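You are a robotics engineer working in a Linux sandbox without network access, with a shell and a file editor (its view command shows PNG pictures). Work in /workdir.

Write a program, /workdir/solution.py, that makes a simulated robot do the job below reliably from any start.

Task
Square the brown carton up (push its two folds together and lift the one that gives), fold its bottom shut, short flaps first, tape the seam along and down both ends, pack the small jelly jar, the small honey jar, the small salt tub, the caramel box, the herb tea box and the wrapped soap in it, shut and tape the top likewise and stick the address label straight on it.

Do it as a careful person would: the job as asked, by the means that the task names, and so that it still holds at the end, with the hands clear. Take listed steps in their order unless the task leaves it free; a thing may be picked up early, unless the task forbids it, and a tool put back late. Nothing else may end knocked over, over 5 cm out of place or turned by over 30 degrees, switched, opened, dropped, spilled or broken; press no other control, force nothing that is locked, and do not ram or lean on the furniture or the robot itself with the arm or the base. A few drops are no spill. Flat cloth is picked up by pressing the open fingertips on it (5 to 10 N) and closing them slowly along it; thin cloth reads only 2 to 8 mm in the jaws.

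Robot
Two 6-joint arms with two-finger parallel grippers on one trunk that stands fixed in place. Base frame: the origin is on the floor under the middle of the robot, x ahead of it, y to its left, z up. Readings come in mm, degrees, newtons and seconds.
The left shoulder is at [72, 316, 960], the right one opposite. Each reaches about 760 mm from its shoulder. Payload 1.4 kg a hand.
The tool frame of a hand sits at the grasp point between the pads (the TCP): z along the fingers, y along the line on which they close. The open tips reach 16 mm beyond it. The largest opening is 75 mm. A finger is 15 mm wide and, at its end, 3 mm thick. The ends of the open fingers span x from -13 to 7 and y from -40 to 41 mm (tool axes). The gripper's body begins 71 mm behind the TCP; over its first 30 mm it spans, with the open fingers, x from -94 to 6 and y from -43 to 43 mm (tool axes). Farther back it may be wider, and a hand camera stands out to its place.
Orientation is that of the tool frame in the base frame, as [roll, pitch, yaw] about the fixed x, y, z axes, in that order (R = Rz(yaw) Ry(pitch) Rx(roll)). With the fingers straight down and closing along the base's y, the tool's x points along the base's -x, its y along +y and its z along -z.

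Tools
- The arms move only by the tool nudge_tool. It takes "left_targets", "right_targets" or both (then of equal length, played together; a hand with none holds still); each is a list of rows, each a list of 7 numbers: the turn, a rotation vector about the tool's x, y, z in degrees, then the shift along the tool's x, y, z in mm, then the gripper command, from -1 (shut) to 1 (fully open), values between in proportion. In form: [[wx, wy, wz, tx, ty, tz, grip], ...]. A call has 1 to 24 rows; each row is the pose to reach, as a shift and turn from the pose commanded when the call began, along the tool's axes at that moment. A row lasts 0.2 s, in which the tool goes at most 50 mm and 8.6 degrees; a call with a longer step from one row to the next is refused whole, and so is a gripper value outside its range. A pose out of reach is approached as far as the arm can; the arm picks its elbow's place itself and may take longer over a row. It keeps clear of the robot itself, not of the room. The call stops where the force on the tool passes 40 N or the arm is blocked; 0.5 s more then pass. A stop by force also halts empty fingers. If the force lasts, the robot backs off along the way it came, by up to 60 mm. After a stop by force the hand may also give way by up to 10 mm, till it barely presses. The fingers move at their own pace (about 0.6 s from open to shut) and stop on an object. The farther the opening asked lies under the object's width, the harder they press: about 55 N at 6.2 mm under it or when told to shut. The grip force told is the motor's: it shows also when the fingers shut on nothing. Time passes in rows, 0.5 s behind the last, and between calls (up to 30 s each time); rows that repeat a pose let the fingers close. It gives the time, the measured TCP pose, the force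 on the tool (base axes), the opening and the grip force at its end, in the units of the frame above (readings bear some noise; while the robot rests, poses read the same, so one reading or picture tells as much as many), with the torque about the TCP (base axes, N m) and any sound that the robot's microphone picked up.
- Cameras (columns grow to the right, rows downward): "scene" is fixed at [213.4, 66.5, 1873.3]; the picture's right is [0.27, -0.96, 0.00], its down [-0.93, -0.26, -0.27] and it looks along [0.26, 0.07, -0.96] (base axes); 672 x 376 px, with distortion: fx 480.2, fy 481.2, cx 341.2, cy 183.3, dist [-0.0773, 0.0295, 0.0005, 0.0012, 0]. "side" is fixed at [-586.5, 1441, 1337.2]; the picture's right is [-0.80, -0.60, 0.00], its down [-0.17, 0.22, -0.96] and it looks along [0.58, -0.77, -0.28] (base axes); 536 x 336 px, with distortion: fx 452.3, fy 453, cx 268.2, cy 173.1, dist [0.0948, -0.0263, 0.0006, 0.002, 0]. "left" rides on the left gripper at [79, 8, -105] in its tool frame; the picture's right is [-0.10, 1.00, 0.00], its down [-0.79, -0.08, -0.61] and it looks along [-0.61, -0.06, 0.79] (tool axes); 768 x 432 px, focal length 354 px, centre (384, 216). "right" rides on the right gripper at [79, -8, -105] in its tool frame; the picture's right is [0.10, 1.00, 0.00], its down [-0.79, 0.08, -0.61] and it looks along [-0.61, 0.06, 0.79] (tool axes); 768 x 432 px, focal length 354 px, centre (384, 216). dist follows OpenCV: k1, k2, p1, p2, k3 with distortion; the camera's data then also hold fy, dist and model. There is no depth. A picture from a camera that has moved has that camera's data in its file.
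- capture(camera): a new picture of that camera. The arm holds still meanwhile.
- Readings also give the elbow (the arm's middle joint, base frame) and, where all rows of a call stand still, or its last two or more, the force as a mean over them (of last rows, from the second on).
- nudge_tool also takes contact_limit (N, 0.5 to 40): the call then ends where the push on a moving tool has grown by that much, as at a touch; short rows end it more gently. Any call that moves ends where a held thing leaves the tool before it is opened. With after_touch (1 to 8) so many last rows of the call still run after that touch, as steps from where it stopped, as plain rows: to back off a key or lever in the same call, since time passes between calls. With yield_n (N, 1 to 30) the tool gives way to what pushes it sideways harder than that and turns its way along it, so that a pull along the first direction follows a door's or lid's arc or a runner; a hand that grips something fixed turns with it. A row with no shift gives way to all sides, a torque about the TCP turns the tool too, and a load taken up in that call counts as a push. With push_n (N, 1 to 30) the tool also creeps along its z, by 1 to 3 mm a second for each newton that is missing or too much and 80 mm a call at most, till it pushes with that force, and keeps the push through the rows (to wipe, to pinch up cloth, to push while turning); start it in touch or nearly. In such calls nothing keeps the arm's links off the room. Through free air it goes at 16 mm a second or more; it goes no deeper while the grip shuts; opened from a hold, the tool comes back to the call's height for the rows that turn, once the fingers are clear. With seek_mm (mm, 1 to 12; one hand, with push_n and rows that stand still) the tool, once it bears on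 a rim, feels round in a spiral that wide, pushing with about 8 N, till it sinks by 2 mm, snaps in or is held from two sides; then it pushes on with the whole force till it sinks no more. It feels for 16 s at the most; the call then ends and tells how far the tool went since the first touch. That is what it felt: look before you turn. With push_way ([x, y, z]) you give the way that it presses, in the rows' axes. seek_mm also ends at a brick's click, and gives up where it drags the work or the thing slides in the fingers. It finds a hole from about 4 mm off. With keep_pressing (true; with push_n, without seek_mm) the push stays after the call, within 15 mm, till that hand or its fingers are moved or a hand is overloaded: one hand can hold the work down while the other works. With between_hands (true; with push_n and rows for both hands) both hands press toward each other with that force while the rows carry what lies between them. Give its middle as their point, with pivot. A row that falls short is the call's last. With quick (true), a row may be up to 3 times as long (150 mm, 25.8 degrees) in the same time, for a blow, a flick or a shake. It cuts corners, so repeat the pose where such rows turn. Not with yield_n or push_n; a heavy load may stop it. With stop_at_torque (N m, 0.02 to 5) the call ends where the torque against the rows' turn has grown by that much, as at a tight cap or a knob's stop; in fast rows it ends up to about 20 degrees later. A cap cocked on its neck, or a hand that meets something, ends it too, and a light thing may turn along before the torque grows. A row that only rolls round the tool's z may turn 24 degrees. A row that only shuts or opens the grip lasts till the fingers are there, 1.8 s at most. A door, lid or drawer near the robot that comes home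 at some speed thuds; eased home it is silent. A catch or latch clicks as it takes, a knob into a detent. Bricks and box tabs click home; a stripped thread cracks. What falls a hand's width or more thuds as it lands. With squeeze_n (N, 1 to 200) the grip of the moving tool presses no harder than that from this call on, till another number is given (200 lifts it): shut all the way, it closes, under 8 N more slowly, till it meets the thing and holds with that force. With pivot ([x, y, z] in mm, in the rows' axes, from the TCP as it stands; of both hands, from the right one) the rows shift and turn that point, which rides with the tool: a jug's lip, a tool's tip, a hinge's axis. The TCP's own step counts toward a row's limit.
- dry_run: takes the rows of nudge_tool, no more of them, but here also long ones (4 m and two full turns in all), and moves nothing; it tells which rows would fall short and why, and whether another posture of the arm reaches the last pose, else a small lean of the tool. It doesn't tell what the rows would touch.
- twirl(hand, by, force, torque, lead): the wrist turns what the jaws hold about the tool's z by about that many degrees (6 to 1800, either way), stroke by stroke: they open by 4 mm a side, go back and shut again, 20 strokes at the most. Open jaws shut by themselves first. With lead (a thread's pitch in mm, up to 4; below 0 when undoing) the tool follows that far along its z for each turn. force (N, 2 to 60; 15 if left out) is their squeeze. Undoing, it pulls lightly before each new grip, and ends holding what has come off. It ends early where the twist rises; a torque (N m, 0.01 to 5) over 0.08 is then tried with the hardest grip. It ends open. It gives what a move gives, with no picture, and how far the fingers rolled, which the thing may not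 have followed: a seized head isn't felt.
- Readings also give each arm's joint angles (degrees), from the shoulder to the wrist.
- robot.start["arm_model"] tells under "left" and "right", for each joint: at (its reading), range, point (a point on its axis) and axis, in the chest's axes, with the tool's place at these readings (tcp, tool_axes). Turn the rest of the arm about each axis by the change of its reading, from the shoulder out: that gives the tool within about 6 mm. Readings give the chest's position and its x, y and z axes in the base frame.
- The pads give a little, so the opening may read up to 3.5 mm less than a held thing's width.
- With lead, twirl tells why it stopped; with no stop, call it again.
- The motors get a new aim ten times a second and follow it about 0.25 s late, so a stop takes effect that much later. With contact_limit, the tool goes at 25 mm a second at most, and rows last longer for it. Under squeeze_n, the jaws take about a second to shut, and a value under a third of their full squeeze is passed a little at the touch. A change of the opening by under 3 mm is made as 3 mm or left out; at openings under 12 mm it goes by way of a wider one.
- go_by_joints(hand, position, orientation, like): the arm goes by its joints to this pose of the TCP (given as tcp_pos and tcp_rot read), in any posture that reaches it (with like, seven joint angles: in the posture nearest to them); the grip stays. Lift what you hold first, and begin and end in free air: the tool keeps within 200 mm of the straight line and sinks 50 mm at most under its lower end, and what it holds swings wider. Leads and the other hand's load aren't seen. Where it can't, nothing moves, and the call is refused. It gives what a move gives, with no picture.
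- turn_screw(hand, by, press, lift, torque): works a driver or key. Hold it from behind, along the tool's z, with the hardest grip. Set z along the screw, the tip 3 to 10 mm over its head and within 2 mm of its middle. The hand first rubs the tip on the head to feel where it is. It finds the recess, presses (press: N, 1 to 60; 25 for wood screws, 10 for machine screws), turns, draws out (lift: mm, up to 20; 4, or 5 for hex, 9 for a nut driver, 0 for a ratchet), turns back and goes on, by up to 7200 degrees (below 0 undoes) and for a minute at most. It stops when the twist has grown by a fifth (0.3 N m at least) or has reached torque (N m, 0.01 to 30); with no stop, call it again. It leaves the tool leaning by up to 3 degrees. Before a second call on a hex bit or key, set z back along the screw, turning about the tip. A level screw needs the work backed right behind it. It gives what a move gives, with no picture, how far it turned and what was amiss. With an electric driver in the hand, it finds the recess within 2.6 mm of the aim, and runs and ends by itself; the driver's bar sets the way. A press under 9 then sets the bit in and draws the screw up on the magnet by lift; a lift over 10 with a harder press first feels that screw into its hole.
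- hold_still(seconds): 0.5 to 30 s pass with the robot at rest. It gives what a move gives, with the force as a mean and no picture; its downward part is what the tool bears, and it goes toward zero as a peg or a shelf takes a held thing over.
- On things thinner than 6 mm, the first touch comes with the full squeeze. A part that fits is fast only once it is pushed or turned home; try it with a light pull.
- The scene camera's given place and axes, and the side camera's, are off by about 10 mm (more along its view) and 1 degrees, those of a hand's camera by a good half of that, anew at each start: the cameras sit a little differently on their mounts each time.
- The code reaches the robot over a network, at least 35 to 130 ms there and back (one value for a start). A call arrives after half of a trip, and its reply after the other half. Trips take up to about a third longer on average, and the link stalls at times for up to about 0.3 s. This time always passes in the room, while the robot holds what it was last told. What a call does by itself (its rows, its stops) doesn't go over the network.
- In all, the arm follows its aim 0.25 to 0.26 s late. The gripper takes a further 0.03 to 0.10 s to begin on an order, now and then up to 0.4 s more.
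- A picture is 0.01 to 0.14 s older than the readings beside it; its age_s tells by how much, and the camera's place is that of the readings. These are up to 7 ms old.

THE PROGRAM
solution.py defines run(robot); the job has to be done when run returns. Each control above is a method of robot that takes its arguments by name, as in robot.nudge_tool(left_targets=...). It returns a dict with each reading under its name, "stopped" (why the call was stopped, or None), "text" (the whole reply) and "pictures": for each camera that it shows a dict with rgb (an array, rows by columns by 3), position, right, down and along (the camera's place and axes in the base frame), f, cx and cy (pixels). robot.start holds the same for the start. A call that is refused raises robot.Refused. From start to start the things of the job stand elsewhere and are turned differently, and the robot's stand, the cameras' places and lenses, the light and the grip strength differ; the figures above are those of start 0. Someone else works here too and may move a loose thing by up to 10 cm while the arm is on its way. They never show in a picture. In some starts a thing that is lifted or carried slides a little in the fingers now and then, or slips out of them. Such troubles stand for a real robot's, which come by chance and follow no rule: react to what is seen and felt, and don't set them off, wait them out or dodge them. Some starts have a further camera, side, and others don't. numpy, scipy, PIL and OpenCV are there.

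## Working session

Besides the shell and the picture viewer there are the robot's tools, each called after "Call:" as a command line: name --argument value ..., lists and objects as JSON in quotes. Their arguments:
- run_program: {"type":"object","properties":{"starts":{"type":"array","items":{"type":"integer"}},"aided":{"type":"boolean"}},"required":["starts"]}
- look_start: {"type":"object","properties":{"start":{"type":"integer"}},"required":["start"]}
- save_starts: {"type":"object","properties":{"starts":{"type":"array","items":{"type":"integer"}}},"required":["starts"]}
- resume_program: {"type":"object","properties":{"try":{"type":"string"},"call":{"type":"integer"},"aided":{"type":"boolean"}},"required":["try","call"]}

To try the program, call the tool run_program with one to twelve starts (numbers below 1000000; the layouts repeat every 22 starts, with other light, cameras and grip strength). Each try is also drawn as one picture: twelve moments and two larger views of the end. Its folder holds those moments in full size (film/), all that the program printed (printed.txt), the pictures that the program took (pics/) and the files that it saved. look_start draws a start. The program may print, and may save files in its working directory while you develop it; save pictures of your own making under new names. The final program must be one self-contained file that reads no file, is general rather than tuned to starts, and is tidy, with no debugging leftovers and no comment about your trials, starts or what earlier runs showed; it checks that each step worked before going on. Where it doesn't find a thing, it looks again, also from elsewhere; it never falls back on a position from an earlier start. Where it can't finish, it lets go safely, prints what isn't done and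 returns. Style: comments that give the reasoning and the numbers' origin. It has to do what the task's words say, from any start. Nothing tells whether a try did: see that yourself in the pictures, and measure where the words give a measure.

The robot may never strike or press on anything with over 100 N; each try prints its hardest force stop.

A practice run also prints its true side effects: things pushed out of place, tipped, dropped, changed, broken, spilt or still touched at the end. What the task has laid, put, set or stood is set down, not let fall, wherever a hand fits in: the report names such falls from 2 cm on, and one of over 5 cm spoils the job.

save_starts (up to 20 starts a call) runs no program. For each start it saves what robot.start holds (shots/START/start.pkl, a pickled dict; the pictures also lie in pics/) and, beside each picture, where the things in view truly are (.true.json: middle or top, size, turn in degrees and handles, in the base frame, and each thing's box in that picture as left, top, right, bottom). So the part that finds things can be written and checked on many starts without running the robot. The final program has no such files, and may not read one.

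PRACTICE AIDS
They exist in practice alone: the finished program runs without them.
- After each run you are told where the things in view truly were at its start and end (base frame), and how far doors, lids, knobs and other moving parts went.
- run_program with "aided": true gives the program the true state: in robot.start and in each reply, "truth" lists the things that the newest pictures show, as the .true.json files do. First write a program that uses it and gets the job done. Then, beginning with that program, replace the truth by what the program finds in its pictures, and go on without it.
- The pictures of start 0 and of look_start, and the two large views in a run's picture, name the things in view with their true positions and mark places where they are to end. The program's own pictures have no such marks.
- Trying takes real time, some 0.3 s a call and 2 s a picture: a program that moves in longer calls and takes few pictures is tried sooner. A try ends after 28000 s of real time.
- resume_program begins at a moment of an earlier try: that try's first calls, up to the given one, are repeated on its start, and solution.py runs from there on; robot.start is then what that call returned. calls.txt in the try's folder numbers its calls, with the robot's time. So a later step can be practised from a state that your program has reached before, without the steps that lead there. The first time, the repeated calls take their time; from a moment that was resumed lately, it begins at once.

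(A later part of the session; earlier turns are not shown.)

```bash
cd /workdir; cat src/b_arm.py
```

```text
# =====================================================================================
# Driving the arms. The joints are springs around their command, so a push is made by
# commanding the deflection that it needs, and is felt as the deflection that is left.
# =====================================================================================
STIFFNESS = V(80, 80, 80, 10, 10, 10)  # N m per radian
STICTION = V(.25, .6, .55, .42, .42, .42)  # degrees that a joint stops short of its command
PLAY = V(.1, .07, .03, .05, .06, .06)  # degrees that a link trails its motor

# An arm's error against its readings: joint offsets, flex (degrees per N m), the shift and
# the tilt of its foot, the shift and the turn of its camera. Usual values and their spread:
OFFSET, FLEX, FOOT, TILT, CAM_SHIFT, CAM_TURN = (slice(0, 6), slice(6, 12), slice(12, 15), slice(15, 17),
                                                 slice(17, 20), slice(20, 23))
USUAL_ERROR = np.r_[0, -.5, .5, 0, 0, 0, [.08] * 3, [.65] * 3, 0, 0, 1, 0, -.8, [0] * 6]
ERROR_SPREAD = np.r_[.8, 1, 1, 2.3, 2, 2, [.04] * 3, [.3] * 3, 3, 3, 2, .3, .3, [5] * 3, [.5] * 3]


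def opening(mm):
    """The gripper command for this gap."""
    return mm / 37.5 - 1


class Arm:
    def __init__(self, bot, name):
        self.bot, self.name, self.side = bot, name, -1 if name == 'left' else 1
        self.usual, self.spread = USUAL_ERROR.copy(), ERROR_SPREAD.copy()
        self.error = self.usual.copy()
        # The readings are true to some mm with the hand upright over the middle of its work.
        self.home_q = inverse(self.side, V(450, -200 * self.side, 780), tool())[0]
        self.home_torque = own_weight(self.side, self.home_q)
        self.load = None  # the weight in hand (N) and its middle in tool axes
        self.held = None  # balls that cover the thing in hand
        self.grip, self.push, self.lag = 1.0, None, np.zeros(6)
        self.recalibrate()
        self.resync()

    @property
    def gap(self):
        return self.bot.reading[self.name + '_finger_gap']

    @property
    def pushing(self):
        return 0 * X if self.push is None else self.push[0]

    @property
    def behind(self):
        return norm(self.pose()[0] - self.aim[0])

    def joints(self):
        """The motors' angles, from the pose reading, which has the finer steps."""
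        r = self.bot.reading
        R = Rotation.from_euler('xyz', r[self.name + '_tcp_rot'], degrees=True).as_matrix()
        return inverse(self.side, V(*r[self.name + '_tcp_pos']), R)[0]

    def foot(self, error):
        """The tilt and the shift that take the ideal arm to the real one."""
        T = rv(np.r_[error[TILT], 0])
        bent = self.home_q + error[OFFSET] + error[FLEX] * self.home_torque
        return T, forward(self.side, self.home_q)[0] + error[FOOT] - T @ forward(self.side, bent)[0]

    def recalibrate(self):
        self.tilt, self.shift = self.foot(self.error)
        self.bias = self.error[OFFSET] + self.error[FLEX] * self.home_torque

    def resync(self):
        """After a stop, the controller's command is where the arm stands, give or take the friction."""
        q = self.joints()
        self.push, self.trim, self.lag, self.adrift = None, 0 * X, np.zeros(6), True
        self.command, self.goal, self.aim = q + self.deflection(q, None), q, self.pose()

    def burden(self, q, push):
        """Joint torques from the load in hand and from the push (force, point) being made."""
        torque = np.zeros(6)
        if self.load:
            torque -= lever(self.side, q, self.load[1]) @ Z * self.load[0]
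        if push is not None:
            torque -= lever(self.side, q, push[1]) @ push[0]
        return torque

    def deflection(self, q, push):
        return -np.degrees(self.burden(q, push) / STIFFNESS)

    def torque(self, q, push=None):
        return own_weight(self.side, q) + self.burden(q, push)

    def real(self, q, push=None):
        """The true pose at these motor angles."""
        p, R, _ = forward(self.side, q + self.error[OFFSET] + self.error[FLEX] * self.torque(q, push))
        return self.tilt @ p + self.shift, self.tilt @ R

    def pose(self):
        return self.real(self.joints() - PLAY * self.lag / STICTION, self.push)

    def at(self, point):
        p, R = self.pose()
        return p + R @ point

    def reach(self, p, R):
        """Motor angles for true poses, without the change of flex, and their margin to the limits."""
        q, margin = inverse(self.side, (p - self.shift) @ self.tilt, self.tilt.T @ R)
        q = q - self.bias
        return q, np.minimum(margin, np.minimum(q - Q_LO, Q_HI - q).min(-1))

    def motors(self, p, R, push=None):
        q, margin = self.reach(p, R)
        return q - self.error[FLEX] * (self.torque(q, push) - self.home_torque), margin

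    def reaching(self, R, *places, point=0 * X):
        """These tool axes, leant outward as little as gives the joints 6 degrees to spare at all the places."""
        axis = np.cross(places[0] - base(self.side), Z)
        return max((rot(axis, lean) @ R for lean in range(0, 50, 3)),
                   key=lambda A: min(6, *(self.reach(p - A @ point, A)[1] for p in places)))

    def balls(self, q=None, gap=None):
        q = self.goal if q is None else q
        middles, radii = arm_balls(self.side, q + self.bias, (self.grip + 1) * 37.5 if gap is None else gap, self.held)
        return middles @ self.tilt.T + self.shift, radii

    def detours(self, q):
        """q itself, and postures near it with the hand drawn up, back or out."""
        p, R, _ = forward(self.side, q)
        out = unit((p - base(self.side)) * LEVEL)
        aside = np.cross(out, Z) * self.side
        found = [q]
        for d in (Z * 50, Z * 100, Z * 170, -R[:, 2] * 50, -R[:, 2] * 100, Z * 90 - out * 70, Z * 150 - out * 120,
                  Z * 110 + aside * 110):
            x = q
            for _ in range(4):  # damped least squares, in which a degree counts as 1.2 mm
                axes, origins, p1, R1 = joint_axes(self.side, x)
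                M = np.c_[np.radians(np.cross(axes, p1 - origins)), axes * 1.2]
                x = x + np.linalg.solve(M @ M.T + 0.5 * np.eye(6), M @ np.r_[p + d - p1, rotvec(R @ R1.T) * 1.2])
                x = np.clip(x, np.maximum(Q_LO + 6, V(-180, -180, 40, -180, -180, -180)), Q_HI - 6)
            found.append(x)
        return np.array(found)

    def felt(self, point=TIP):
        """The force that the hand exerts at this point of the tool."""
        q = self.joints()
        torque = np.radians(self.command - q - self.deflection(q, None)) * STIFFNESS
        trust = 1 / (np.radians(STICTION) * STIFFNESS)
        return np.linalg.lstsq(lever(self.side, q, point) * trust[:, None], torque * trust, rcond=None)[0]

    def steer(self, way, point=TIP, most=15, rows=1, rolling=False, slack=0):
        """Rows to a waypoint as a stiff arm would go: the push is put right by what it has lacked so far.

        When rolling, that is done only across the waypoint's own push. Friction leaves errors of some mm,
        which are not worth a hard push where the arm is stiff: hence the slack, in mm per N.
        """
        to, R, grip, force = way
        force = self.pushing - self.trim if force is None else force
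        across = np.eye(3) - rolling * np.outer(force, force) / (force @ force + 1e-6)
        M = lever(self.side, self.joints(), point)
        give = 1000 * M.T @ (M / STIFFNESS[:, None]) + slack * np.eye(3)
        error = across @ (self.aim[0] + self.aim[1] @ point - self.at(point))
        push = force + across @ (self.trim + np.linalg.solve(give, error))
        push = push * min(1, most / (norm(push) + 1e-6))
        return [(*row[:4], push - force) for row in self.plan([(to, R, grip, push)], point, rows=rows)]

    def plan(self, ways, point=0 * X, step=44, turn=7.8, rows=None, by_joints=False):
        """Rows along waypoints (where `point` of the tool goes, tool axes, grip, push there).

        What a waypoint leaves out, or gives as None, stays as it was.
        """
        (p0, R0), grip, push, out = self.aim, self.grip, self.push, []
        for way in ways:
            to, R, new_grip, force = (*way, None, None, None)[:4]
            R = R0 if R is None else R
            start = p0 + R0 @ point
            to = start if to is None else to
            p, spin = to - R @ point, rotvec(R0.T @ R)
            grip = grip if new_grip is None else new_grip
            before = 0 * X if push is None else push[0]
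            push = push if force is None else (force, point if point.any() else TIP)
            (qa, _), (qb, margin) = self.motors(p0, R0), self.motors(p, R)
            if margin < -8:
                raise Failed(f'the {self.name} hand cannot reach {to.round()}')
            count = rows or max(1, int(np.ceil(max(norm(to - start) / step, norm(p - p0) / step, norm(spin) / turn,
                                                   abs(qb - qa).max() / turn * by_joints))))
            for t in np.arange(1, count + 1) / count:
                now = None if push is None else (before + (push[0] - before) * t, push[1])
                Rt = R0 @ rv(spin * t)
                q = qa + (qb - qa) * t if by_joints else self.motors(start + (to - start) * t - Rt @ point, Rt, now)[0]
                out.append((q, grip, now, (p, R), 0 * X))
            p0, R0 = p, R
        return out


class Bot:
    def __init__(self, robot):
        self.robot, self.reading = robot, robot.start
        self.left, self.right = self.arms = Arm(self, 'left'), Arm(self, 'right')
        self.scene_error, self.greys = np.zeros(6), {}
        self.heard = ''
        # The plate that carries both shoulders; the controller refuses to come near it.
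        self.room = [block((42, 0, 872), (130, 430, 30))]
        self.things, self.gun_home = [], None

    def other(self, arm):
        return self.right if arm is self.left else self.left

    def call(self, name, **arguments):
        reply = getattr(self.robot, name)(**arguments)
        if 'left_tcp_pos' in reply:
            self.reading = reply
        self.heard += ' '.join(line for line in reply['text'].split('\n') if 'heard' in line)
        return reply

    def look(self, arm=None):
        """A new picture from this hand, or from the scene camera."""
        name = arm.name if arm else 'scene'
        return View(self.call('capture', camera=name)['pictures'][name], self, arm)

    def play(self, plans, **options):
        """Plays the arms' rows together. Tells whether they ran to their end."""
        count = max(map(len, plans.values()))
        commands = {}
        for arm, plan in plans.items():
            commands[arm] = []
            for q, grip, push, aim, trim in plan + plan[-1:] * (count - len(plan)):
                arm.lag = np.clip(arm.lag + q - arm.goal, -STICTION, STICTION)
                command = np.clip(q + arm.deflection(q, push) + arm.lag * (1 + PLAY / STICTION), Q_LO + 1.5, Q_HI - 1.5)
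                command[2] = max(command[2], FORE_BEND + 16)
                commands[arm].append((command, grip))
                arm.goal, arm.grip, arm.push, arm.aim, arm.trim = q, grip, push, aim, trim
        rows, last = {arm: [] for arm in plans}, {arm: arm.command for arm in plans}
        for i in range(count):
            parts = 1  # a row may go 50 mm and 8.6 degrees
            for arm in plans:
                p, R, _ = forward(arm.side, np.array([last[arm], commands[arm][i][0]]))
                parts = max(parts, int(np.ceil(max(norm(p[1] - p[0]) / 46, norm(rotvec(R[0].T @ R[1])) / 8))))
            for arm in plans:
                q, grip = commands[arm][i]
                rows[arm] += [(last[arm] + (q - last[arm]) * j / parts, grip) for j in range(1, parts + 1)]
                last[arm] = q
        return all(self.send({arm: part[i:i + 24] for arm, part in rows.items()}, options)
                   for i in range(0, len(rows[arm]), 24))

    def send(self, rows, options):
        """One call of rows (joint command, grip). Where it ends early, the arms take up from where they are."""
        targets, paths = {}, {}
        for arm, part in rows.items():
            paths[arm] = np.array([arm.command] + [q for q, _ in part])
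            p, R, _ = forward(arm.side, paths[arm])
            targets[arm.name + '_targets'] = np.c_[rotvec(R[0].T @ R[1:]), (p[1:] - p[0]) @ R[0], [g for _, g in part]].tolist()
            arm.command = paths[arm][-1]
        reply = self.call('nudge_tool', **targets, **options)
        short = {arm: re.search(r'row (\d+).*?short by ([\d.]+) mm', str(text)) for arm in rows
                 for key, text in reply.items() if key.startswith(arm.name) and 'out of reach' in key}
        if not reply['stopped'] and not short:
            return True
        last = [int(match[1]) for match in short.values() if match and not reply['stopped']]
        for arm in self.arms if reply['stopped'] else paths:  # a stop also ends the resting arm's push
            arm.resync()
            if last:  # the row that fell short was the last one, and its command stays
                before, after = paths[arm][min(last) - 1:min(last) + 1]
                step = norm(forward(arm.side, after)[0] - forward(arm.side, before)[0])
                arm.command = after + (before - after) * min(1, float(short[arm][2]) / (step + 0.1) if short.get(arm) else 0)
        return False

    def anchor(self, arm):
        """Rows are relative, and a stop leaves their origin in doubt. A move by joints is absolute and settles it."""
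        p, R, _ = forward(arm.side, arm.command)
        try:
            self.call('go_by_joints', hand=arm.name, position=p.tolist(), like=list(self.reading[arm.name + '_joint angles']),
                      orientation=Rotation.from_matrix(R).as_euler('xyz', degrees=True).tolist())
            arm.adrift = False
        except self.robot.Refused:
            pass

    def move(self, arm, to=None, R=None, grip=None, force=None, **how):
        return self.play({arm: arm.plan([(to, R, grip, force)], **how)})

    def move_both(self, left, right, **how):
        """Both hands go to their waypoints in step."""
        ways = dict(zip(self.arms, (left, right)))
        how.setdefault('rows', max(len(arm.plan([way], **how)) for arm, way in ways.items()))
        return self.play({arm: arm.plan([way], **how) for arm, way in ways.items()})

    def creep(self, arm, ways, point=TIP, answer=None, jam=np.inf, **how):
        """Steers through waypoints, one call each, unless it lags by `jam` mm. answer(push) gives the other arm's rows."""
        for way in ways:
            rows = arm.steer(way, point, **how)
            self.play({arm: rows, self.other(arm): answer(rows[-1][2][0])} if answer else {arm: rows})
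            if arm.behind > jam:
                return False
        return True

    def obstacles(self, *spared):
        return self.room + [b for t in self.things if t not in spared and t.x is not None for b in t.blocks()]

    def clearance(self, arm, q, gap, blocks, touching=False, other=None):
        """How near the arm comes to anything at q[..., 6]. The finger ends may be meant to touch."""
        middles, radii = arm.balls(q, gap)
        d = middles[..., 2] - TABLE
        for box in blocks:
            d = np.minimum(d, block_distance(middles, box))
        if touching:
            d[..., FINGER_ENDS] = 99
        for middle, radius in zip(*(other or self.other(arm).balls())):
            d = np.minimum(d, norm(middles - middle) - radius - 10)
        return (d - radii).min(-1)

    def rate(self, arm, tcps, Rs, gap, blocks, room=20, touching=True, other=None, weight=1):
        """Merit of hand poses [choice, step]: their clearance up to `room` mm and their margin up to 15 degrees."""
        q, margin = arm.reach(tcps, np.broadcast_to(Rs, tcps.shape + (3,)))
        merit = np.minimum(margin.min(-1), 15) - 100 * (margin.min(-1) < 2)
        within = merit > -50
        merit[within] += weight * np.minimum(self.clearance(arm, q[within], gap, blocks, touching, other).min(-1), room)
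        return merit

    def route(self, arm, to, R, grip=None, point=0 * X, spared=()):
        """Rows to a pose, by way of the two detours that keep best clear of everything (30 mm if they can)."""
        grip = arm.grip if grip is None else grip
        gap, blocks = (max(grip, arm.grip) + 1) * 37.5, self.obstacles(*spared)
        goal, margin = arm.reach(to - R @ point, R)
        if margin < -5:
            raise Failed(f'the {arm.name} hand cannot reach {to.round()}')

        def cost(qa, qb, count):
            q = qa[..., None, :] + (qb - qa)[..., None, :] * np.linspace(0, 1, count)[:, None]
            p, Rs, _ = forward(arm.side, q)
            turn = np.arccos(np.clip(((Rs[..., 1:, :, :] * Rs[..., :-1, :, :]).sum((-1, -2)) - 1) / 2, -1, 1))
            rows = np.maximum(norm(np.diff(p, axis=-2)) / 44, np.degrees(turn) / 7.8).sum(-1)
            near = np.maximum(0, 30 - self.clearance(arm, q, gap, blocks))
            return rows * (1 + (near ** 2 / 60 + 3 * np.maximum(0, near - 24)).mean(-1)) + 0.3 * (rows > 0.01)

        outs, ins = arm.detours(arm.reach(*arm.aim)[0]), arm.detours(goal)
        total = cost(outs[0], outs, 5)[:, None] + cost(outs[:, None], ins[None], 12) + cost(ins, goal, 5)
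        i, j = np.unravel_index(total.argmin(), total.shape)
        ways = [arm.real(q) for q in [outs[i]] * bool(i) + [ins[j]] * bool(j)] + [(to - R @ point, R)]
        return arm.plan([(*way, grip, 0 * X) for way in ways], by_joints=True)

    def go(self, arm, to, R, grip=None, **how):
        """Goes to a pose in free air."""
        for _ in range(3):
            rows = self.route(arm, to, R, grip, **how)
            if self.play({arm: rows}) or norm(arm.aim[0] - rows[-1][3][0]) < 12:
                if arm.adrift or (abs(arm.joints() - arm.goal) > 3 * STICTION).any():
                    self.anchor(arm)
                return
        raise Failed(f'the {arm.name} arm was stopped on its way')
```

```bash
cd /workdir; cat src/e_survey.py; cat src/z_run.py; cat dev/m.py
```

```text
# =====================================================================================
# Looking round. The hands take pictures of the flat carton from very different postures:
# as it must come out at one place in all of them, they tell each arm's errors.
# =====================================================================================
# Postures of the right hand, which the left one takes mirrored: TCP, then lean ahead, lean aside, spin, yaw.
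REST = (240, -330, 990, 5, 0, 0, 0)
NEAR, FAR = (310, -350, 975, -6, 0, 0, -8), (400, -320, 960, 5, 10, -35, 0)
WIDE, WIDE_FAR = (310, -500, 990, 0, 0, 0, -35), (420, -480, 980, 10, 0, -20, -20)  # the left side has no fence
SIDEWAYS, AHEAD, ROLLED = (350, -290, 935, 0, 40, 30, 0), (290, -300, 980, 40, -10, 20, 0), (340, -300, 950, 40, 20, 100, 0)
ACROSS, OVER, BEYOND = (350, -30, 910, 30, 40, -30, 0), (330, -40, 920, 20, -20, 30, 0), (490, -40, 950, 40, 10, 90, 0)
WATCH = (300, -240, 1000, 25, 0, 0, 48)  # shows the middle of the table and doesn't hide it from above
ASIDE = (300, -335, 1000, 25, 0, 0, 56)  # the same, and clear of the other hand with the carton
ROUND = ((WIDE, NEAR), (WIDE_FAR, FAR), (SIDEWAYS, ACROSS), (ROLLED, OVER), (ROLLED, BEYOND), (AHEAD, ROLLED),
         (OVER, ROLLED), (BEYOND, AHEAD), (ACROSS, SIDEWAYS), (NEAR, REST))


def posture(arm, numbers):
    x, y, z, ahead, aside, spin, yaw = numbers
    return V(x, y * arm.side, z), tool(ahead, aside * arm.side, spin * arm.side, yaw * arm.side)


def rest(bot, *arms, grip=None):
    """Takes the hands out of the way of the work and of the scene camera."""
    for arm in arms or bot.arms:
        if norm(arm.aim[0] - posture(arm, REST)[0]) > 5:
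            bot.go(arm, *posture(arm, REST), grip)


def look_round(bot):
    views = []
    for pair in ((REST, REST),) + ROUND:
        moved = [arm for arm, new in zip(bot.arms, pair) if norm(arm.aim[0] - posture(arm, new)[0]) > 5]
        bot.move_both(*[(*posture(arm, new), 1) for arm, new in zip(bot.arms, pair)], by_joints=True)
        views += [bot.look(arm) for arm in moved + [None] * (not views)]
    return views


def calibrate(bot, views, things, reaches):
    fit(views, things, bot.things, reaches, calibrate=True)
    for view in views:
        view.place()


def rough_errors(arm, views, sheet):
    """Draws errors at random, ever nearer to the best so far: the fit needs the sheet within 30 px to begin with."""
    rims = [rim(185 + out, 127 + out, 10) for out in (-30, -12, 12, 30)]
    points, signs = local(sheet.x, np.concatenate(rims)), np.repeat((1, 1, -1, -1), len(rims[0]))
    random = np.random.default_rng(0)

    def merit(error):
        for view in views:
            view.eye, view.axes = view.pose(error)
        total, count = sightings(views, card, points)
        return signs @ (total - count / 2) - norm((error - arm.usual) / arm.spread) ** 2

    for scale in (0.7, 0.5, 0.4, 0.3, 0.2):
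        arm.error[:] = max([arm.error, *arm.error + scale * arm.spread * random.normal(size=(50, len(arm.error)))], key=merit)


def survey(bot, views):
    for arm in bot.arms:
        find_mount(arm, [v for v in views if v.arm is arm])
    for view in views:
        view.place()
    bot.carton = Sheet()
    poses = grid(np.arange(250, 720, 12), np.arange(-350, 400, 12), Sheet.yaws)
    score = bot.carton.search(views[:5], poses)
    if score.max() < 0.25:
        raise Failed('the flat carton is not to be seen')
    bot.carton.x = poses[score.argmax()]
    bot.things = [bot.carton]
    fit([view for view in views if not view.arm], bot.things, reaches=(12, 8, 5))
    for arm in bot.arms:
        rough_errors(arm, [view for view in views if view.arm is arm], bot.carton)
    calibrate(bot, views, bot.things, (30, 20, 12))
    calibrate(bot, views, bot.things, (8, 5, 3))
    bot.board, bot.gun, bot.label, bot.items = Board(), Gun(), Label(), [Item(name) for name in GOODS]
    bot.fence = find_fence(views)
    bot.room.append(block((600, bot.fence - 100, 1000), (900, 100, 1000)))
    for thing in [bot.board, bot.gun, bot.label] + bot.items:
        locate(bot, views, thing)
        bot.things.append(thing)
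    calibrate(bot, views, [t for t in bot.things if t is not bot.board and t.x is not None], (4, 3, 3))
    for thing in bot.things:
        if thing.x is None and thing is not bot.board:
            look_for(bot, thing, views, bot.arms)
    # The table reaches at least as near to the robot as what lies on it.
    bot.edge = min(corners(bot.carton.blocks()[0])[:, 0].min() + 15, min(item.p[0] for item in bot.items) - 30)


def watch(bot, *arms, where=WATCH):
    """Takes the hands to where they see the work."""
    for arm in arms:
        if norm(arm.aim[0] - posture(arm, where)[0]) > 5:
            bot.go(arm, *posture(arm, where), 1)


def look_for(bot, thing, views, arms):
    """Searches for a thing with more and more pictures from these arms: for what is carried, on the whole table."""
    for pair in ((WATCH, WATCH), (WIDE, NEAR), (WIDE_FAR, FAR), (SIDEWAYS, ACROSS)):
        for arm in arms:
            bot.go(arm, *posture(arm, pair[arm is bot.right]), 1)
        views = views + [bot.look(camera) for camera in (None, *arms)]
        if locate(bot, views, thing, None if isinstance(thing, (Item, Gun)) else thing.x, 230):
            return
    raise Failed(f'the {thing.name} is not to be seen')


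def follow(bot, thing, *cameras):
    """Finds a thing afresh, as it may have been moved, and tells how far.

    A camera is an arm, or None for the scene. If the arms had to go and look for it, the answer is infinite.
    """
    before = thing.x
    views = [bot.look(camera) for camera in cameras]
    if not thing.confirm(views, bot.things, before[:3]) or thing.support < 0.57:
        thing.x = before
        views += [bot.look(camera) for camera in (None, *bot.arms) if camera not in cameras]
        if not locate(bot, views, thing, before):
            look_for(bot, thing, [], [arm for arm in cameras if arm])
            return np.inf
    return norm(thing.x[:2] - before[:2])


def glance(bot, *cameras):
    """Follows the carton while a hand partly hides it. A poor fit is dropped. Tells whether it is about where it was."""
    carton, before = bot.carton, bot.carton.x
    fit([bot.look(camera) for camera in cameras], [carton], bot.things, (14, 10, 7, 5, 3),
        spread=np.minimum(carton.spread, V(10, 10, 5, 3, 4, 4, 4, 4)))
    if carton.support < 0.55 or carton.found < 60:
        carton.x = before
    return carton.support > 0.33


def recognise(bot, *cartons):
    """Looks which of these ways the carton stands, each with its likely place, the expected one first. Gives the pictures."""
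    watch(bot, *bot.arms)
    views = [bot.look(camera) for camera in (None, *bot.arms)]

    def merit(carton):
        bot.things[0] = bot.carton = carton
        return locate(bot, views, carton, carton.x) * carton.support

    merits = [merit(cartons[0])]
    if merits[0] < 0.75:
        merits += [merit(carton) - 0.05 for carton in cartons[1:]]
    bot.things[0] = bot.carton = cartons[np.argmax(merits)]
    LOG('    recognise', bot.carton.state, np.round(merits, 2).tolist(), bot.carton.x.round())
    if max(merits) <= 0:
        look_for(bot, bot.carton, views, bot.arms)
    return views


def hover(bot, thing, poses, also=(), within=20):
    """Takes hands to their poses(), which depend on where the thing is, and looks from there until it has stayed put.

    poses() gives {arm: (place, tool axes, grip, the point of the tool)}.
    """
    settled = False
    for _ in range(5):
        for arm, (*pose, point) in poses().items():
            bot.go(arm, *pose, point=point)
        before = thing.x
        if settled or follow(bot, thing, None, *poses(), *also) < within:
            return
        settled = norm(thing.x[:2] - before[:2]) < 10  # it is there, but only to be made out from farther off
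    raise Failed(f'the {thing.name} does not stay in its place')
# =====================================================================================
# The job
# =====================================================================================
def shut_bottom(bot):
    stand_on_flaps(bot)
    fold(bot)


def shut_top(bot):
    slide(bot, bot.places['folding top'] - 4 * Z)
    fold(bot)


STEPS = (('finding the things', lambda bot: survey(bot, look_round(bot))),
         ('squaring the carton up', square_up),
         ('folding its bottom shut', shut_bottom),
         ('taping the bottom', lambda bot: seal(bot, bot.places['bottom'])),
         ('turning the carton over', turn_over),
         ('packing it', pack),
         ('folding its top shut', shut_top),
         ('taping the top', lambda bot: seal(bot, bot.places['top'])),
         ('sticking the label on', stick_label),
         ('putting the tape gun back', return_gun))


def let_go_of_all(bot):
    """Ends all pushes, sets down what the hands hold, and draws them off whatever they touch."""
    bot.move_both(*[(*arm.pose(), None, 0 * X) for arm in bot.arms], rows=4)
    for arm in bot.arms:
        if arm.held is not None and arm.load:
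            if bot.gun not in bot.things and arm is bot.right:
                put_gun(bot)
            else:
                put_aside(bot, arm, packing_zone(bot))
        else:
            bot.move(arm, grip=max(arm.grip, opening(30)))
            back = arm.aim[0] - arm.aim[1][:, 2] * 60
            bot.move(arm, back, arm.reaching(arm.aim[1], back), step=20)


def attempt(bot, step):
    """Runs a step, and tells what kept it from being done."""
    try:
        step(bot)
    except (Failed, bot.robot.Refused) as trouble:
        return str(trouble)


def run(robot):
    bot = Bot(robot)
    for i, (_, step) in enumerate(STEPS):
        if trouble := attempt(bot, step):
            print(f'Stopped: {trouble}. Not done: ' + ', '.join(name for name, _ in STEPS[i:]) + '.')
            attempt(bot, let_go_of_all)
            attempt(bot, return_gun)
            break
    attempt(bot, rest)
def s_long(bot):
    fold_long(bot); check_fold(bot)
def s_home(bot):
    return_gun(bot); rest(bot)
def s_open(bot):
    square_up(bot)
DEV["rolllog"]=1
DSTEPS=[('survey',s_survey),('open',square_up),('stand',stand_on_flaps),
 ('fold',fold_short),('long',s_long),('seal',lambda b:seal(b,b.places['bottom'])),('turn',turn_over),('pack',pack),
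 ('slide',lambda b:slide(b,b.places['folding top']-4*Z)),('fold2',fold_short),('long2',s_long),('seal2',lambda b:seal(b,b.places['top'])),('label',stick_label),('home',s_home)]
def run(robot): stages(robot,DSTEPS)
```

```bash
cd /workdir; cat src/g_open.py
```

```text
# =====================================================================================
# Making room, squaring the carton up and standing it on its top flaps
# =====================================================================================
def fixtures(bot):
    return bot.obstacles(bot.carton, *bot.items)


def flap_grip(carton, side=-1):
    """Where and how the left hand holds the near short flap, or the right hand the right long one.

    It leans along the flap, so that it can do so before and after a quarter turn, and holds so far
    toward one corner that the fingers' flared roots stay clear of the flap at the other.
    """
    flap, off, lean = (1, 43, 35) if side < 0 else (3, 15, 20)
    middle, _, axes = carton.panels(carton.x)[1][flap]
    run, reach, face = axes.T
    return middle + reach * 31 - run * off, frame(-reach * cosd(lean) - run * sind(lean), -side * face)


def flap_way(carton, side):
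    """The poses by which the open fingers go onto the flap. Where that is level, they come down in front of it."""
    (grip, R), out = flap_grip(carton, side), carton.placed(carton.x)[3]
    if out[2] > 0.5:
        return [(grip + out * 55, R), (grip, R)]
    return [(grip + out * 32 + Z * height, R) for height in (130, 70, 10)] + [(grip, R)]


def rate_flap_ways(bot, cartons, blocks):
    ways = [flap_way(carton, -1) for carton in cartons]
    return rate_poses(bot, bot.left, sum(ways, []), 45, blocks).reshape(len(cartons), -1).min(-1)


def rate_poses(bot, arm, poses, gap, blocks):
    """The merit of single poses (TCP, tool axes), where a want of room or reach counts threefold."""
    ps, Rs = (V(*part)[:, None] for part in zip(*poses))
    merit = bot.rate(arm, ps, Rs, gap, blocks, other=((), ()))
    return merit + 2 * np.minimum(merit - 20, 0)


def rate_room(xs, points, blocks, enough):
    gaps = V(*[distance(local(x, points), blocks).min() for x in xs])
    return np.minimum(gaps, enough) + 10 * np.minimum(gaps - 12, 0)


def choose_places(bot):
    """Where the carton stands for each piece of work.

    For taping, the seam has to run at about -32 degrees: then the gun reaches both ends and the left hand still fits
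    beside it. Each place is the one near the best for the arms that the board, the feeder and the table's edge leave.
    """
    L, R, blocks = bot.left, bot.right, bot.obstacles(bot.carton, bot.gun, *bot.items)
    xs, bot.places = grid(np.arange(420, 541, 10), np.arange(-155, 41, 10), (-28, -32, -36, -40)), {}
    free = rate_room(xs, rim(130, 82, 40), blocks[1:], 30) - 0.6 * np.maximum(0, bot.edge + 100 - xs[:, 0])

    def choose(work, best, *ratings):
        merit = free - 0.12 * norm((xs - best) * V(1, 1, 6)) + sum(ratings)
        bot.places[work] = xs[merit.argmax()]

    def rate(arm, pose, gap):
        return rate_poses(bot, arm, map(pose, cartons), gap, blocks)

    for end, state, best in (('bottom', 'on flaps', (470, -45, -32)), ('top', 'upright', (500, -55, -32))):
        cartons = [Carton((*x, 90, 0, 0, 0, 0), state) for x in xs]
        in_the_way = np.maximum(0, 0.08 * xs[:, 1] - xs[:, 2] - 29)  # beyond that line, the left arm is in the gun's way
        choose(end, best, -3 * in_the_way, rate(R, lambda c: gun_hand(c, END + 15, DOWN, 96), 24),
               rate(R, lambda c: gun_hand(c, -END, DOWN, 38), 24), rate(R, first_pinch, 75) * (end == 'bottom'))
        choose('folding ' + end, bot.places[end], rate(L, flap_grip, 20), rate(L, sweep_end, 75))
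    choose('packing', (460, 5, -32), rate(L, flap_grip, 20), 0.3 * rate(R, lambda c: flap_grip(c, 1), 20))


def standing_zone(bot):
    """What the carton sweeps as it is swung round at its places."""
    return [block(local(x, 0 * X), (125, 125, 99), rot(Z, turn)) for x in bot.places.values() for turn in (0, 30, 60)]


def choose_flat_place(bot):
    """Where the sheet is squared up: both hands get at its folds, and then the left one at a flap."""
    L, R, blocks = bot.left, bot.right, fixtures(bot)
    xs = grid(np.arange(420, 541, 15), np.arange(-125, 41, 15), (-114, -106, -98, -90, -82))
    merit = rate_room(xs, np.r_[rim(185, 127, 10), rim(140, 90, 10)], blocks[1:], 25) - 0.06 * norm((xs - V(470, -70, -98)) * V(1, 1, 3))
    merit -= np.maximum(0, bot.edge + 70 + 185 * abs(cosd(xs[:, 2])) - xs[:, 0])
    for arm, A, at, gap in ((L, tool(5, -35), (-205, 0, 25), 0), (R, tool(5), (205, 0, 25), 0),
                            (R, tool(25, -10), (10, 0, 142), 0), (R, tool(22, 35), (-70, 0, 125), 75)):
        poses = [(local(x, at + rot(Z, 90) @ A @ -TIP), rot(Z, x[2] + 90) @ A) for x in xs]
        merit += rate_poses(bot, arm, poses, gap, blocks)
    tubes = [Carton((*local(x, -75 * X)[:2], x[2] + 3, 90, 0, 0, 0, 0), 'lying') for x in xs]
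    bot.flat_place = xs[(merit + 1.5 * rate_flap_ways(bot, tubes, blocks)).argmax()]


def drag_way(bot):
    """Poses of the sheet from where it lies to its place, bent round what stands in the way."""
    t, blocks = np.linspace(0, 1, 9)[:, None], fixtures(bot)[1:]
    straight = bot.carton.x + (bot.flat_place - bot.carton.x) * t

    def merit(bend):
        room = V(*[distance(local(x, rim(185, 127, 10)), blocks).min() for x in straight + 4 * t * (1 - t) * bend])
        return np.minimum(room, 15).sum() - 0.1 * norm(bend * V(1, 1, 3))

    return straight + 4 * t * (1 - t) * max(grid((-50, -25, 0, 25), (-40, 0, 40), (-10, 0, 10)), key=merit)


def work_zone(bot, way):
    """Where no goods may stand: the sheet's way, the hands at its folds, and the carton as it is swung round."""
    zone = [block(local(x, 0 * X), (190, 132, 99), rot(Z, x[2])) for x in way]
    zone.append(block(local(bot.flat_place, (-35, 0, 0)), (265, 135, 99), rot(Z, bot.flat_place[2])))
    zone.append(block(local(bot.flat_place, (-185, -200, 0)), (55, 100, 99), rot(Z, bot.flat_place[2])))
    return zone + standing_zone(bot)


def make_room(bot):
    zone = work_zone(bot, drag_way(bot))
    for _ in range(12):
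        items = [item for item in bot.items if distance(item.p, zone) < 30]
        if not items:
            return
        set_aside(bot, easiest(bot, items), zone)


def tow(bot, way, spots, press, pull):
    """Slides the carton through nine poses under two fingertips, which press and pull with these forces on its spots."""
    paths = V(*[local(x, spots) for x in way]).swapaxes(0, 1)
    for arm, path in zip(bot.arms, paths):
        Rs = V(*[tool(ahead, 12 * arm.side, yaw=yaw * arm.side) for ahead in range(0, 50, 10) for yaw in (0, 20)])
        merit = bot.rate(arm, path[None] - (Rs @ TIP)[:, None], Rs[:, None], 0, fixtures(bot)) - 10 * Rs[:, 0, 2]
        bot.go(arm, path[0] + Z * 50, Rs[merit.argmax()], -1, point=TIP)
    if follow(bot, bot.carton, None, *bot.arms) > 25:
        return
    bot.move_both(*[(path[0] + Z * 5,) for path in paths], point=TIP, step=20)
    bot.move_both(*[(path[0], None, None, -press * Z) for path in paths], point=TIP, rows=2)
    for i in (*range(1, 9), 8, 8):
        pulls = unit(paths[:, i] - paths[:, i - 1] + 1e-6) * pull * (i < 8)
        bot.play({arm: arm.steer((path[i], None, None, along - press * Z), most=press + 4, rows=2, rolling=True, slack=4)
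                  for arm, path, along in zip(bot.arms, paths, pulls)})
    bot.move_both(*[(arm.at(TIP), None, None, -Z) for arm in bot.arms], point=TIP, rows=2)
    bot.move_both(*[(path[-1] + Z * 70, None, None, 0 * X) for path in paths], point=TIP, rows=4)
    bot.carton.x[:3] = (way[0] + 3 * way[-1]) / 4


def drag(bot):
    """Slides the sheet to its place. The table holds it back with 0.3 of what bears on it."""
    for enough in (22, 22, 30, 45, 60):
        watch(bot, *bot.arms)
        follow(bot, bot.carton, None, *bot.arms)
        if norm((bot.carton.x - bot.flat_place) * V(1, 1, 3)) < enough:
            return
        make_room(bot)
        tow(bot, drag_way(bot), V((-85, -25, 12), (85, -25, 13)), 5, 1.6)
    raise Failed('the flat carton could not be slid into reach')


def shift_parcel(bot, place, within):
    """Slides the full, taped carton to this place. The fingertips bear beyond the ends of the label."""
    carton = bot.carton
    for _ in range(4):
        if astray(carton, place) < within:
            return
        height = carton.top[2] - TABLE
        tow(bot, np.linspace(carton.x[:3], place, 9), V((-85, 25, height), (80, -25, height)), 8, 3.3)
        watch(bot, *bot.arms)
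        follow(bot, carton, None, *bot.arms)
    raise Failed('the parcel could not be slid into place')


CAP = V(-3, -10, 2)  # where a corner of the carton sits between the open fingers


def open_tube(bot, most):
    """Pushes the folds together and lifts the right one, which gives, up and over. Tells whether it gave.

    The folds are round and only give when the left finger bears low on its fold and the right one high.
    The left finger is the stop; the right one pushes along the diagonal, ever less as the tube opens.
    """
    L, R, sheet = bot.left, bot.right, bot.carton
    for _ in range(3):
        a, yaw = toward(sheet.x[2]), sheet.x[2] + 90
        stop = sheet.p - a * 185
        bot.go(L, stop - a * 22 + Z * 50, tool(5, -35, yaw=yaw), -1, point=TIP)
        bot.go(R, stop + a * 392 + Z * 50, tool(5, yaw=yaw), -1, point=TIP)
        if follow(bot, sheet, None, L, R) < 8:
            break
    a = toward(sheet.x[2])
    stop = sheet.p - a * 185

    def corner(angle):
        return stop + a * (LONG + SHORT * cosd(angle)) + Z * (CARD + SHORT * sind(angle))

    def push(angle, force, offset, left_axes=None, right_axes=None, point=TIP):
        diagonal = unit(stop - corner(angle)) * force
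        return bot.play({L: L.plan([(None, left_axes, None, -diagonal * LEVEL - Z)], TIP, rows=4),
                         R: R.plan([(corner(angle) + offset, right_axes, None, diagonal)], point, rows=4)})

    def raise_fold(angle, force):
        ran = push(angle, force, 4 * a - 10 * Z, tool(5, -max(35, angle - 62), yaw=yaw), tool(5 + angle / 5, -angle / 10, yaw=yaw))
        return ran and abs(norm(L.at(TIP) - R.at(TIP)) - norm(corner(angle) - stop) - 6) < 20

    bot.move_both((stop - a * 15 + Z * 5,), (stop + a * 385 + Z * 2,), point=TIP, rows=3)
    bot.move_both((stop - a * 3 + Z * 5, None, None, 3 * a - 2 * Z),
                  (stop + a * 373 + Z * 2, None, None, -3 * a - Z), point=TIP, rows=3)
    bot.move_both((None, None, None, 12 * a - 3 * Z), (None, None, None, -12 * a - Z), point=TIP, rows=3)
    bot.move(R, stop + a * 373 + Z * 25, force=-12 * a, point=TIP, rows=3)
    if not (all(bot.move_both((None, None, None, force * a - 3 * Z), (None, None, None, -force * a), point=TIP, rows=2)
                for force in np.linspace(12, most, 4)[1:])
            and all(raise_fold(*step) for step in ((13, 18), (22, 14), (32, 12), (45, 9), (60, 7)))):
        bot.move_both(*[(arm.at(TIP), None, None, 0 * X) for arm in bot.arms], point=TIP, rows=4)
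        lift(bot, L, R)
        return False
    for step in ((75, 5), (90, 4), (100, 3)):
        raise_fold(*step)
    # The card springs back to about 50 degrees. From there the open fingers cap the corner and press it right over.
    bot.play({R: R.plan([(corner(angle) + 4 * a - 10 * Z, None, None, 0 * X) for angle in (85, 70, 55, 40)]
                        + [(corner(40) + 30 * a + 40 * Z,)], TIP, step=15)})
    bot.move(R, corner(48) + 30 * a + 40 * Z, tool(15, 35, yaw=yaw), 1, point=CAP)
    bot.move(R, corner(48) + 4 * a + 4 * Z, point=CAP, step=15)
    for angle, force in ((60, 5), (75, 4), (90, 3)):
        push(angle, force, 4 * a + 4 * Z, point=CAP)
    bot.play({L: L.plan([(None, None, None, a - Z)], TIP, rows=4),
              R: R.plan([(corner(105) + 4 * a + 4 * Z, None, None, -a - 7 * Z)], CAP, rows=4)})
    clear = stop - a * 90 + Z * 130
    bot.move(L, clear, L.reaching(tool(5, -30, yaw=yaw), clear, point=TIP), force=0 * X, point=TIP)
    bot.play({R: R.plan([(corner(angle) + 4 * a + 4 * Z, tool(22, 35, yaw=yaw), None, -8 * Z) for angle in (120, 135)],
                        CAP, step=10)})
    bot.call('hold_still', seconds=15)  # the creases take a set with time
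    bot.play({R: R.plan([(corner(angle) + 4 * a + 4 * Z, None, None, 0 * X) for angle in (120, 105, 90)]
                        + [(corner(85) + 50 * a + 60 * Z,)], CAP, step=10)})
    recognise(bot, Carton((*(stop + a * (LONG / 2 + 12))[:2], sheet.x[2], 80, 0, 0, 0, 0), 'lying'), sheet)
    return bot.carton is not sheet


def square_up(bot):
    choose_places(bot)
    make_gun_handy(bot)
    choose_flat_place(bot)
    LOG('places', bot.flat_place, *bot.places.values(), bot.gun.x.round(), bot.gun_home)
    for most in (24, 22, 26, 24):  # newtons; the creases differ, and much more counts as a blocked arm
        drag(bot)
        if open_tube(bot, most):
            return
    raise Failed('the carton did not open')


def seize_flap(bot, arm):
    carton = bot.carton
    watch(bot, bot.other(arm), where=ASIDE)
    for _ in range(3):
        hover(bot, carton, lambda: {arm: (*flap_way(carton, arm.side)[0], 0.2, 0 * X)}, [bot.other(arm)])
        *way, grip = flap_way(carton, arm.side)
        if bot.play({arm: arm.plan(way)}) and bot.move(arm, *grip, step=12):
            bot.play({arm: arm.plan([(None, None, -1)])}, squeeze_n=200)
            if 1 < arm.gap < 8:
                return
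        let_go(bot, arm)
    raise Failed('the flap was missed')


def let_go(bot, arm):
    """Opens the fingers on a flap and draws them off it."""
    bot.move(arm, grip=0, force=0 * X)
    clear = arm.aim[0] + bot.carton.placed(bot.carton.x)[3] * 50
    bot.move(arm, clear, arm.reaching(arm.aim[1], clear), step=25)


def stand(bot, arm, place, state):
    """The hand takes a flap and swings the carton to this place, with the flaps at work on top. It keeps its hold."""
    seize_flap(bot, arm)
    carton = bot.carton
    (grip, R), middle = flap_grip(carton, arm.side), carton.placed(carton.x)[0]
    arm.load = 1.2, R.T @ (middle - grip)
    goal = Carton(np.r_[place, carton.x[3:]], state)
    turn, ways = rotvec(flap_grip(goal, arm.side)[1] @ R.T), []
    end, bulk = goal.placed(goal.x)[0], np.concatenate(carton.parts(carton.x)) - middle
    for t in np.linspace(0, 1, 6):
        T = rv(turn * t)
        p = (middle + (end - middle) * t) * LEVEL + Z * (TABLE + 25 - 15 * t - (bulk @ T[2]).min())
        ways.append((p + T @ (grip - middle), T @ R))
    swung = bot.play({arm: arm.plan(ways, step=25, turn=5)})
    arm.load = None
    if swung and arm.gap > 1:
        bot.move(arm, end + T @ (grip - middle) - Z * 3, step=8)
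        bot.move(arm, *arm.pose())  # wherever it has come down, the hand neither carries nor presses it
        bot.things[0] = bot.carton = goal
        return True
    bot.move(arm, grip=0)
    bot.move(arm, arm.aim[0] - arm.aim[1][:, 2] * 45, step=15)
    recognise(bot, carton, goal)
    return False


def push_off(bot):
    """Where the lying carton leaves the left hand no room before the robot's body, its left end is pushed ahead."""
    L, carton = bot.left, bot.carton
    for _ in range(3):
        q = L.reach(*(V(*part) for part in zip(*flap_way(carton, -1))))[0]
        lack = 12 - (distance(L.balls(q, 45)[0], bot.room[:1]) - L.balls(q, 45)[1]).min()
        if lack < 4:
            return
        middle, a, _, out = carton.placed(carton.x)
        edge = middle - a * 90 + out * (RIM['n'] + FLAP) + Z * (HALF - 10)  # of the upper long flap
        bot.go(L, edge + out * 25 + Z * 50, tool(15), -1, point=TIP)
        bot.move(L, edge + out * 25, point=TIP, step=25)
        bot.creep(L, [(edge + out * (6 - (lack + 6) * t), None, None, 0 * X) for t in (0, .5, 1, 1)], most=4)
        bot.play({L: L.plan([(edge + out * 25, None, None, 0 * X), (edge + out * 25 + Z * 90,)], TIP)})
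        follow(bot, carton, None, *bot.arms)


def stand_on_flaps(bot):
    """Ends with the near flap in the left hand. Folding turns the carton by about 4 degrees, which is allowed for."""
    place = bot.places['folding bottom'] - 4 * Z
    for _ in range(3):
        if bot.carton.state != 'lying':
            return slide(bot, place)
        push_off(bot)
        if stand(bot, bot.left, place, 'on flaps'):
            return
    raise Failed('the carton could not be stood up')


def slide(bot, place):
    """The left hand takes the near flap and slides the carton to this place, which takes up to 5 N when it is full."""
    L, carton = bot.left, bot.carton
    seize_flap(bot, L)
    for _ in range(4):
        change = place - carton.x[:3]
        if norm(change * V(1, 1, 4)) < 20:
            return
        (p, R), middle = L.pose(), carton.p
        bot.creep(L, [(middle + change * LEVEL * t + T @ (p - middle), T @ R, None, 0 * X)
                      for t in np.linspace(0, 1, 3 + int(norm(change * V(1, 1, 4)) / 15))[1:]
                      for T in [rot(Z, change[2] * t)]], 0 * X, most=8, rows=2)
        bot.move(L, *L.pose(), force=0 * X)
        carton.x[:3] = place
        follow(bot, carton, None, bot.right)
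```

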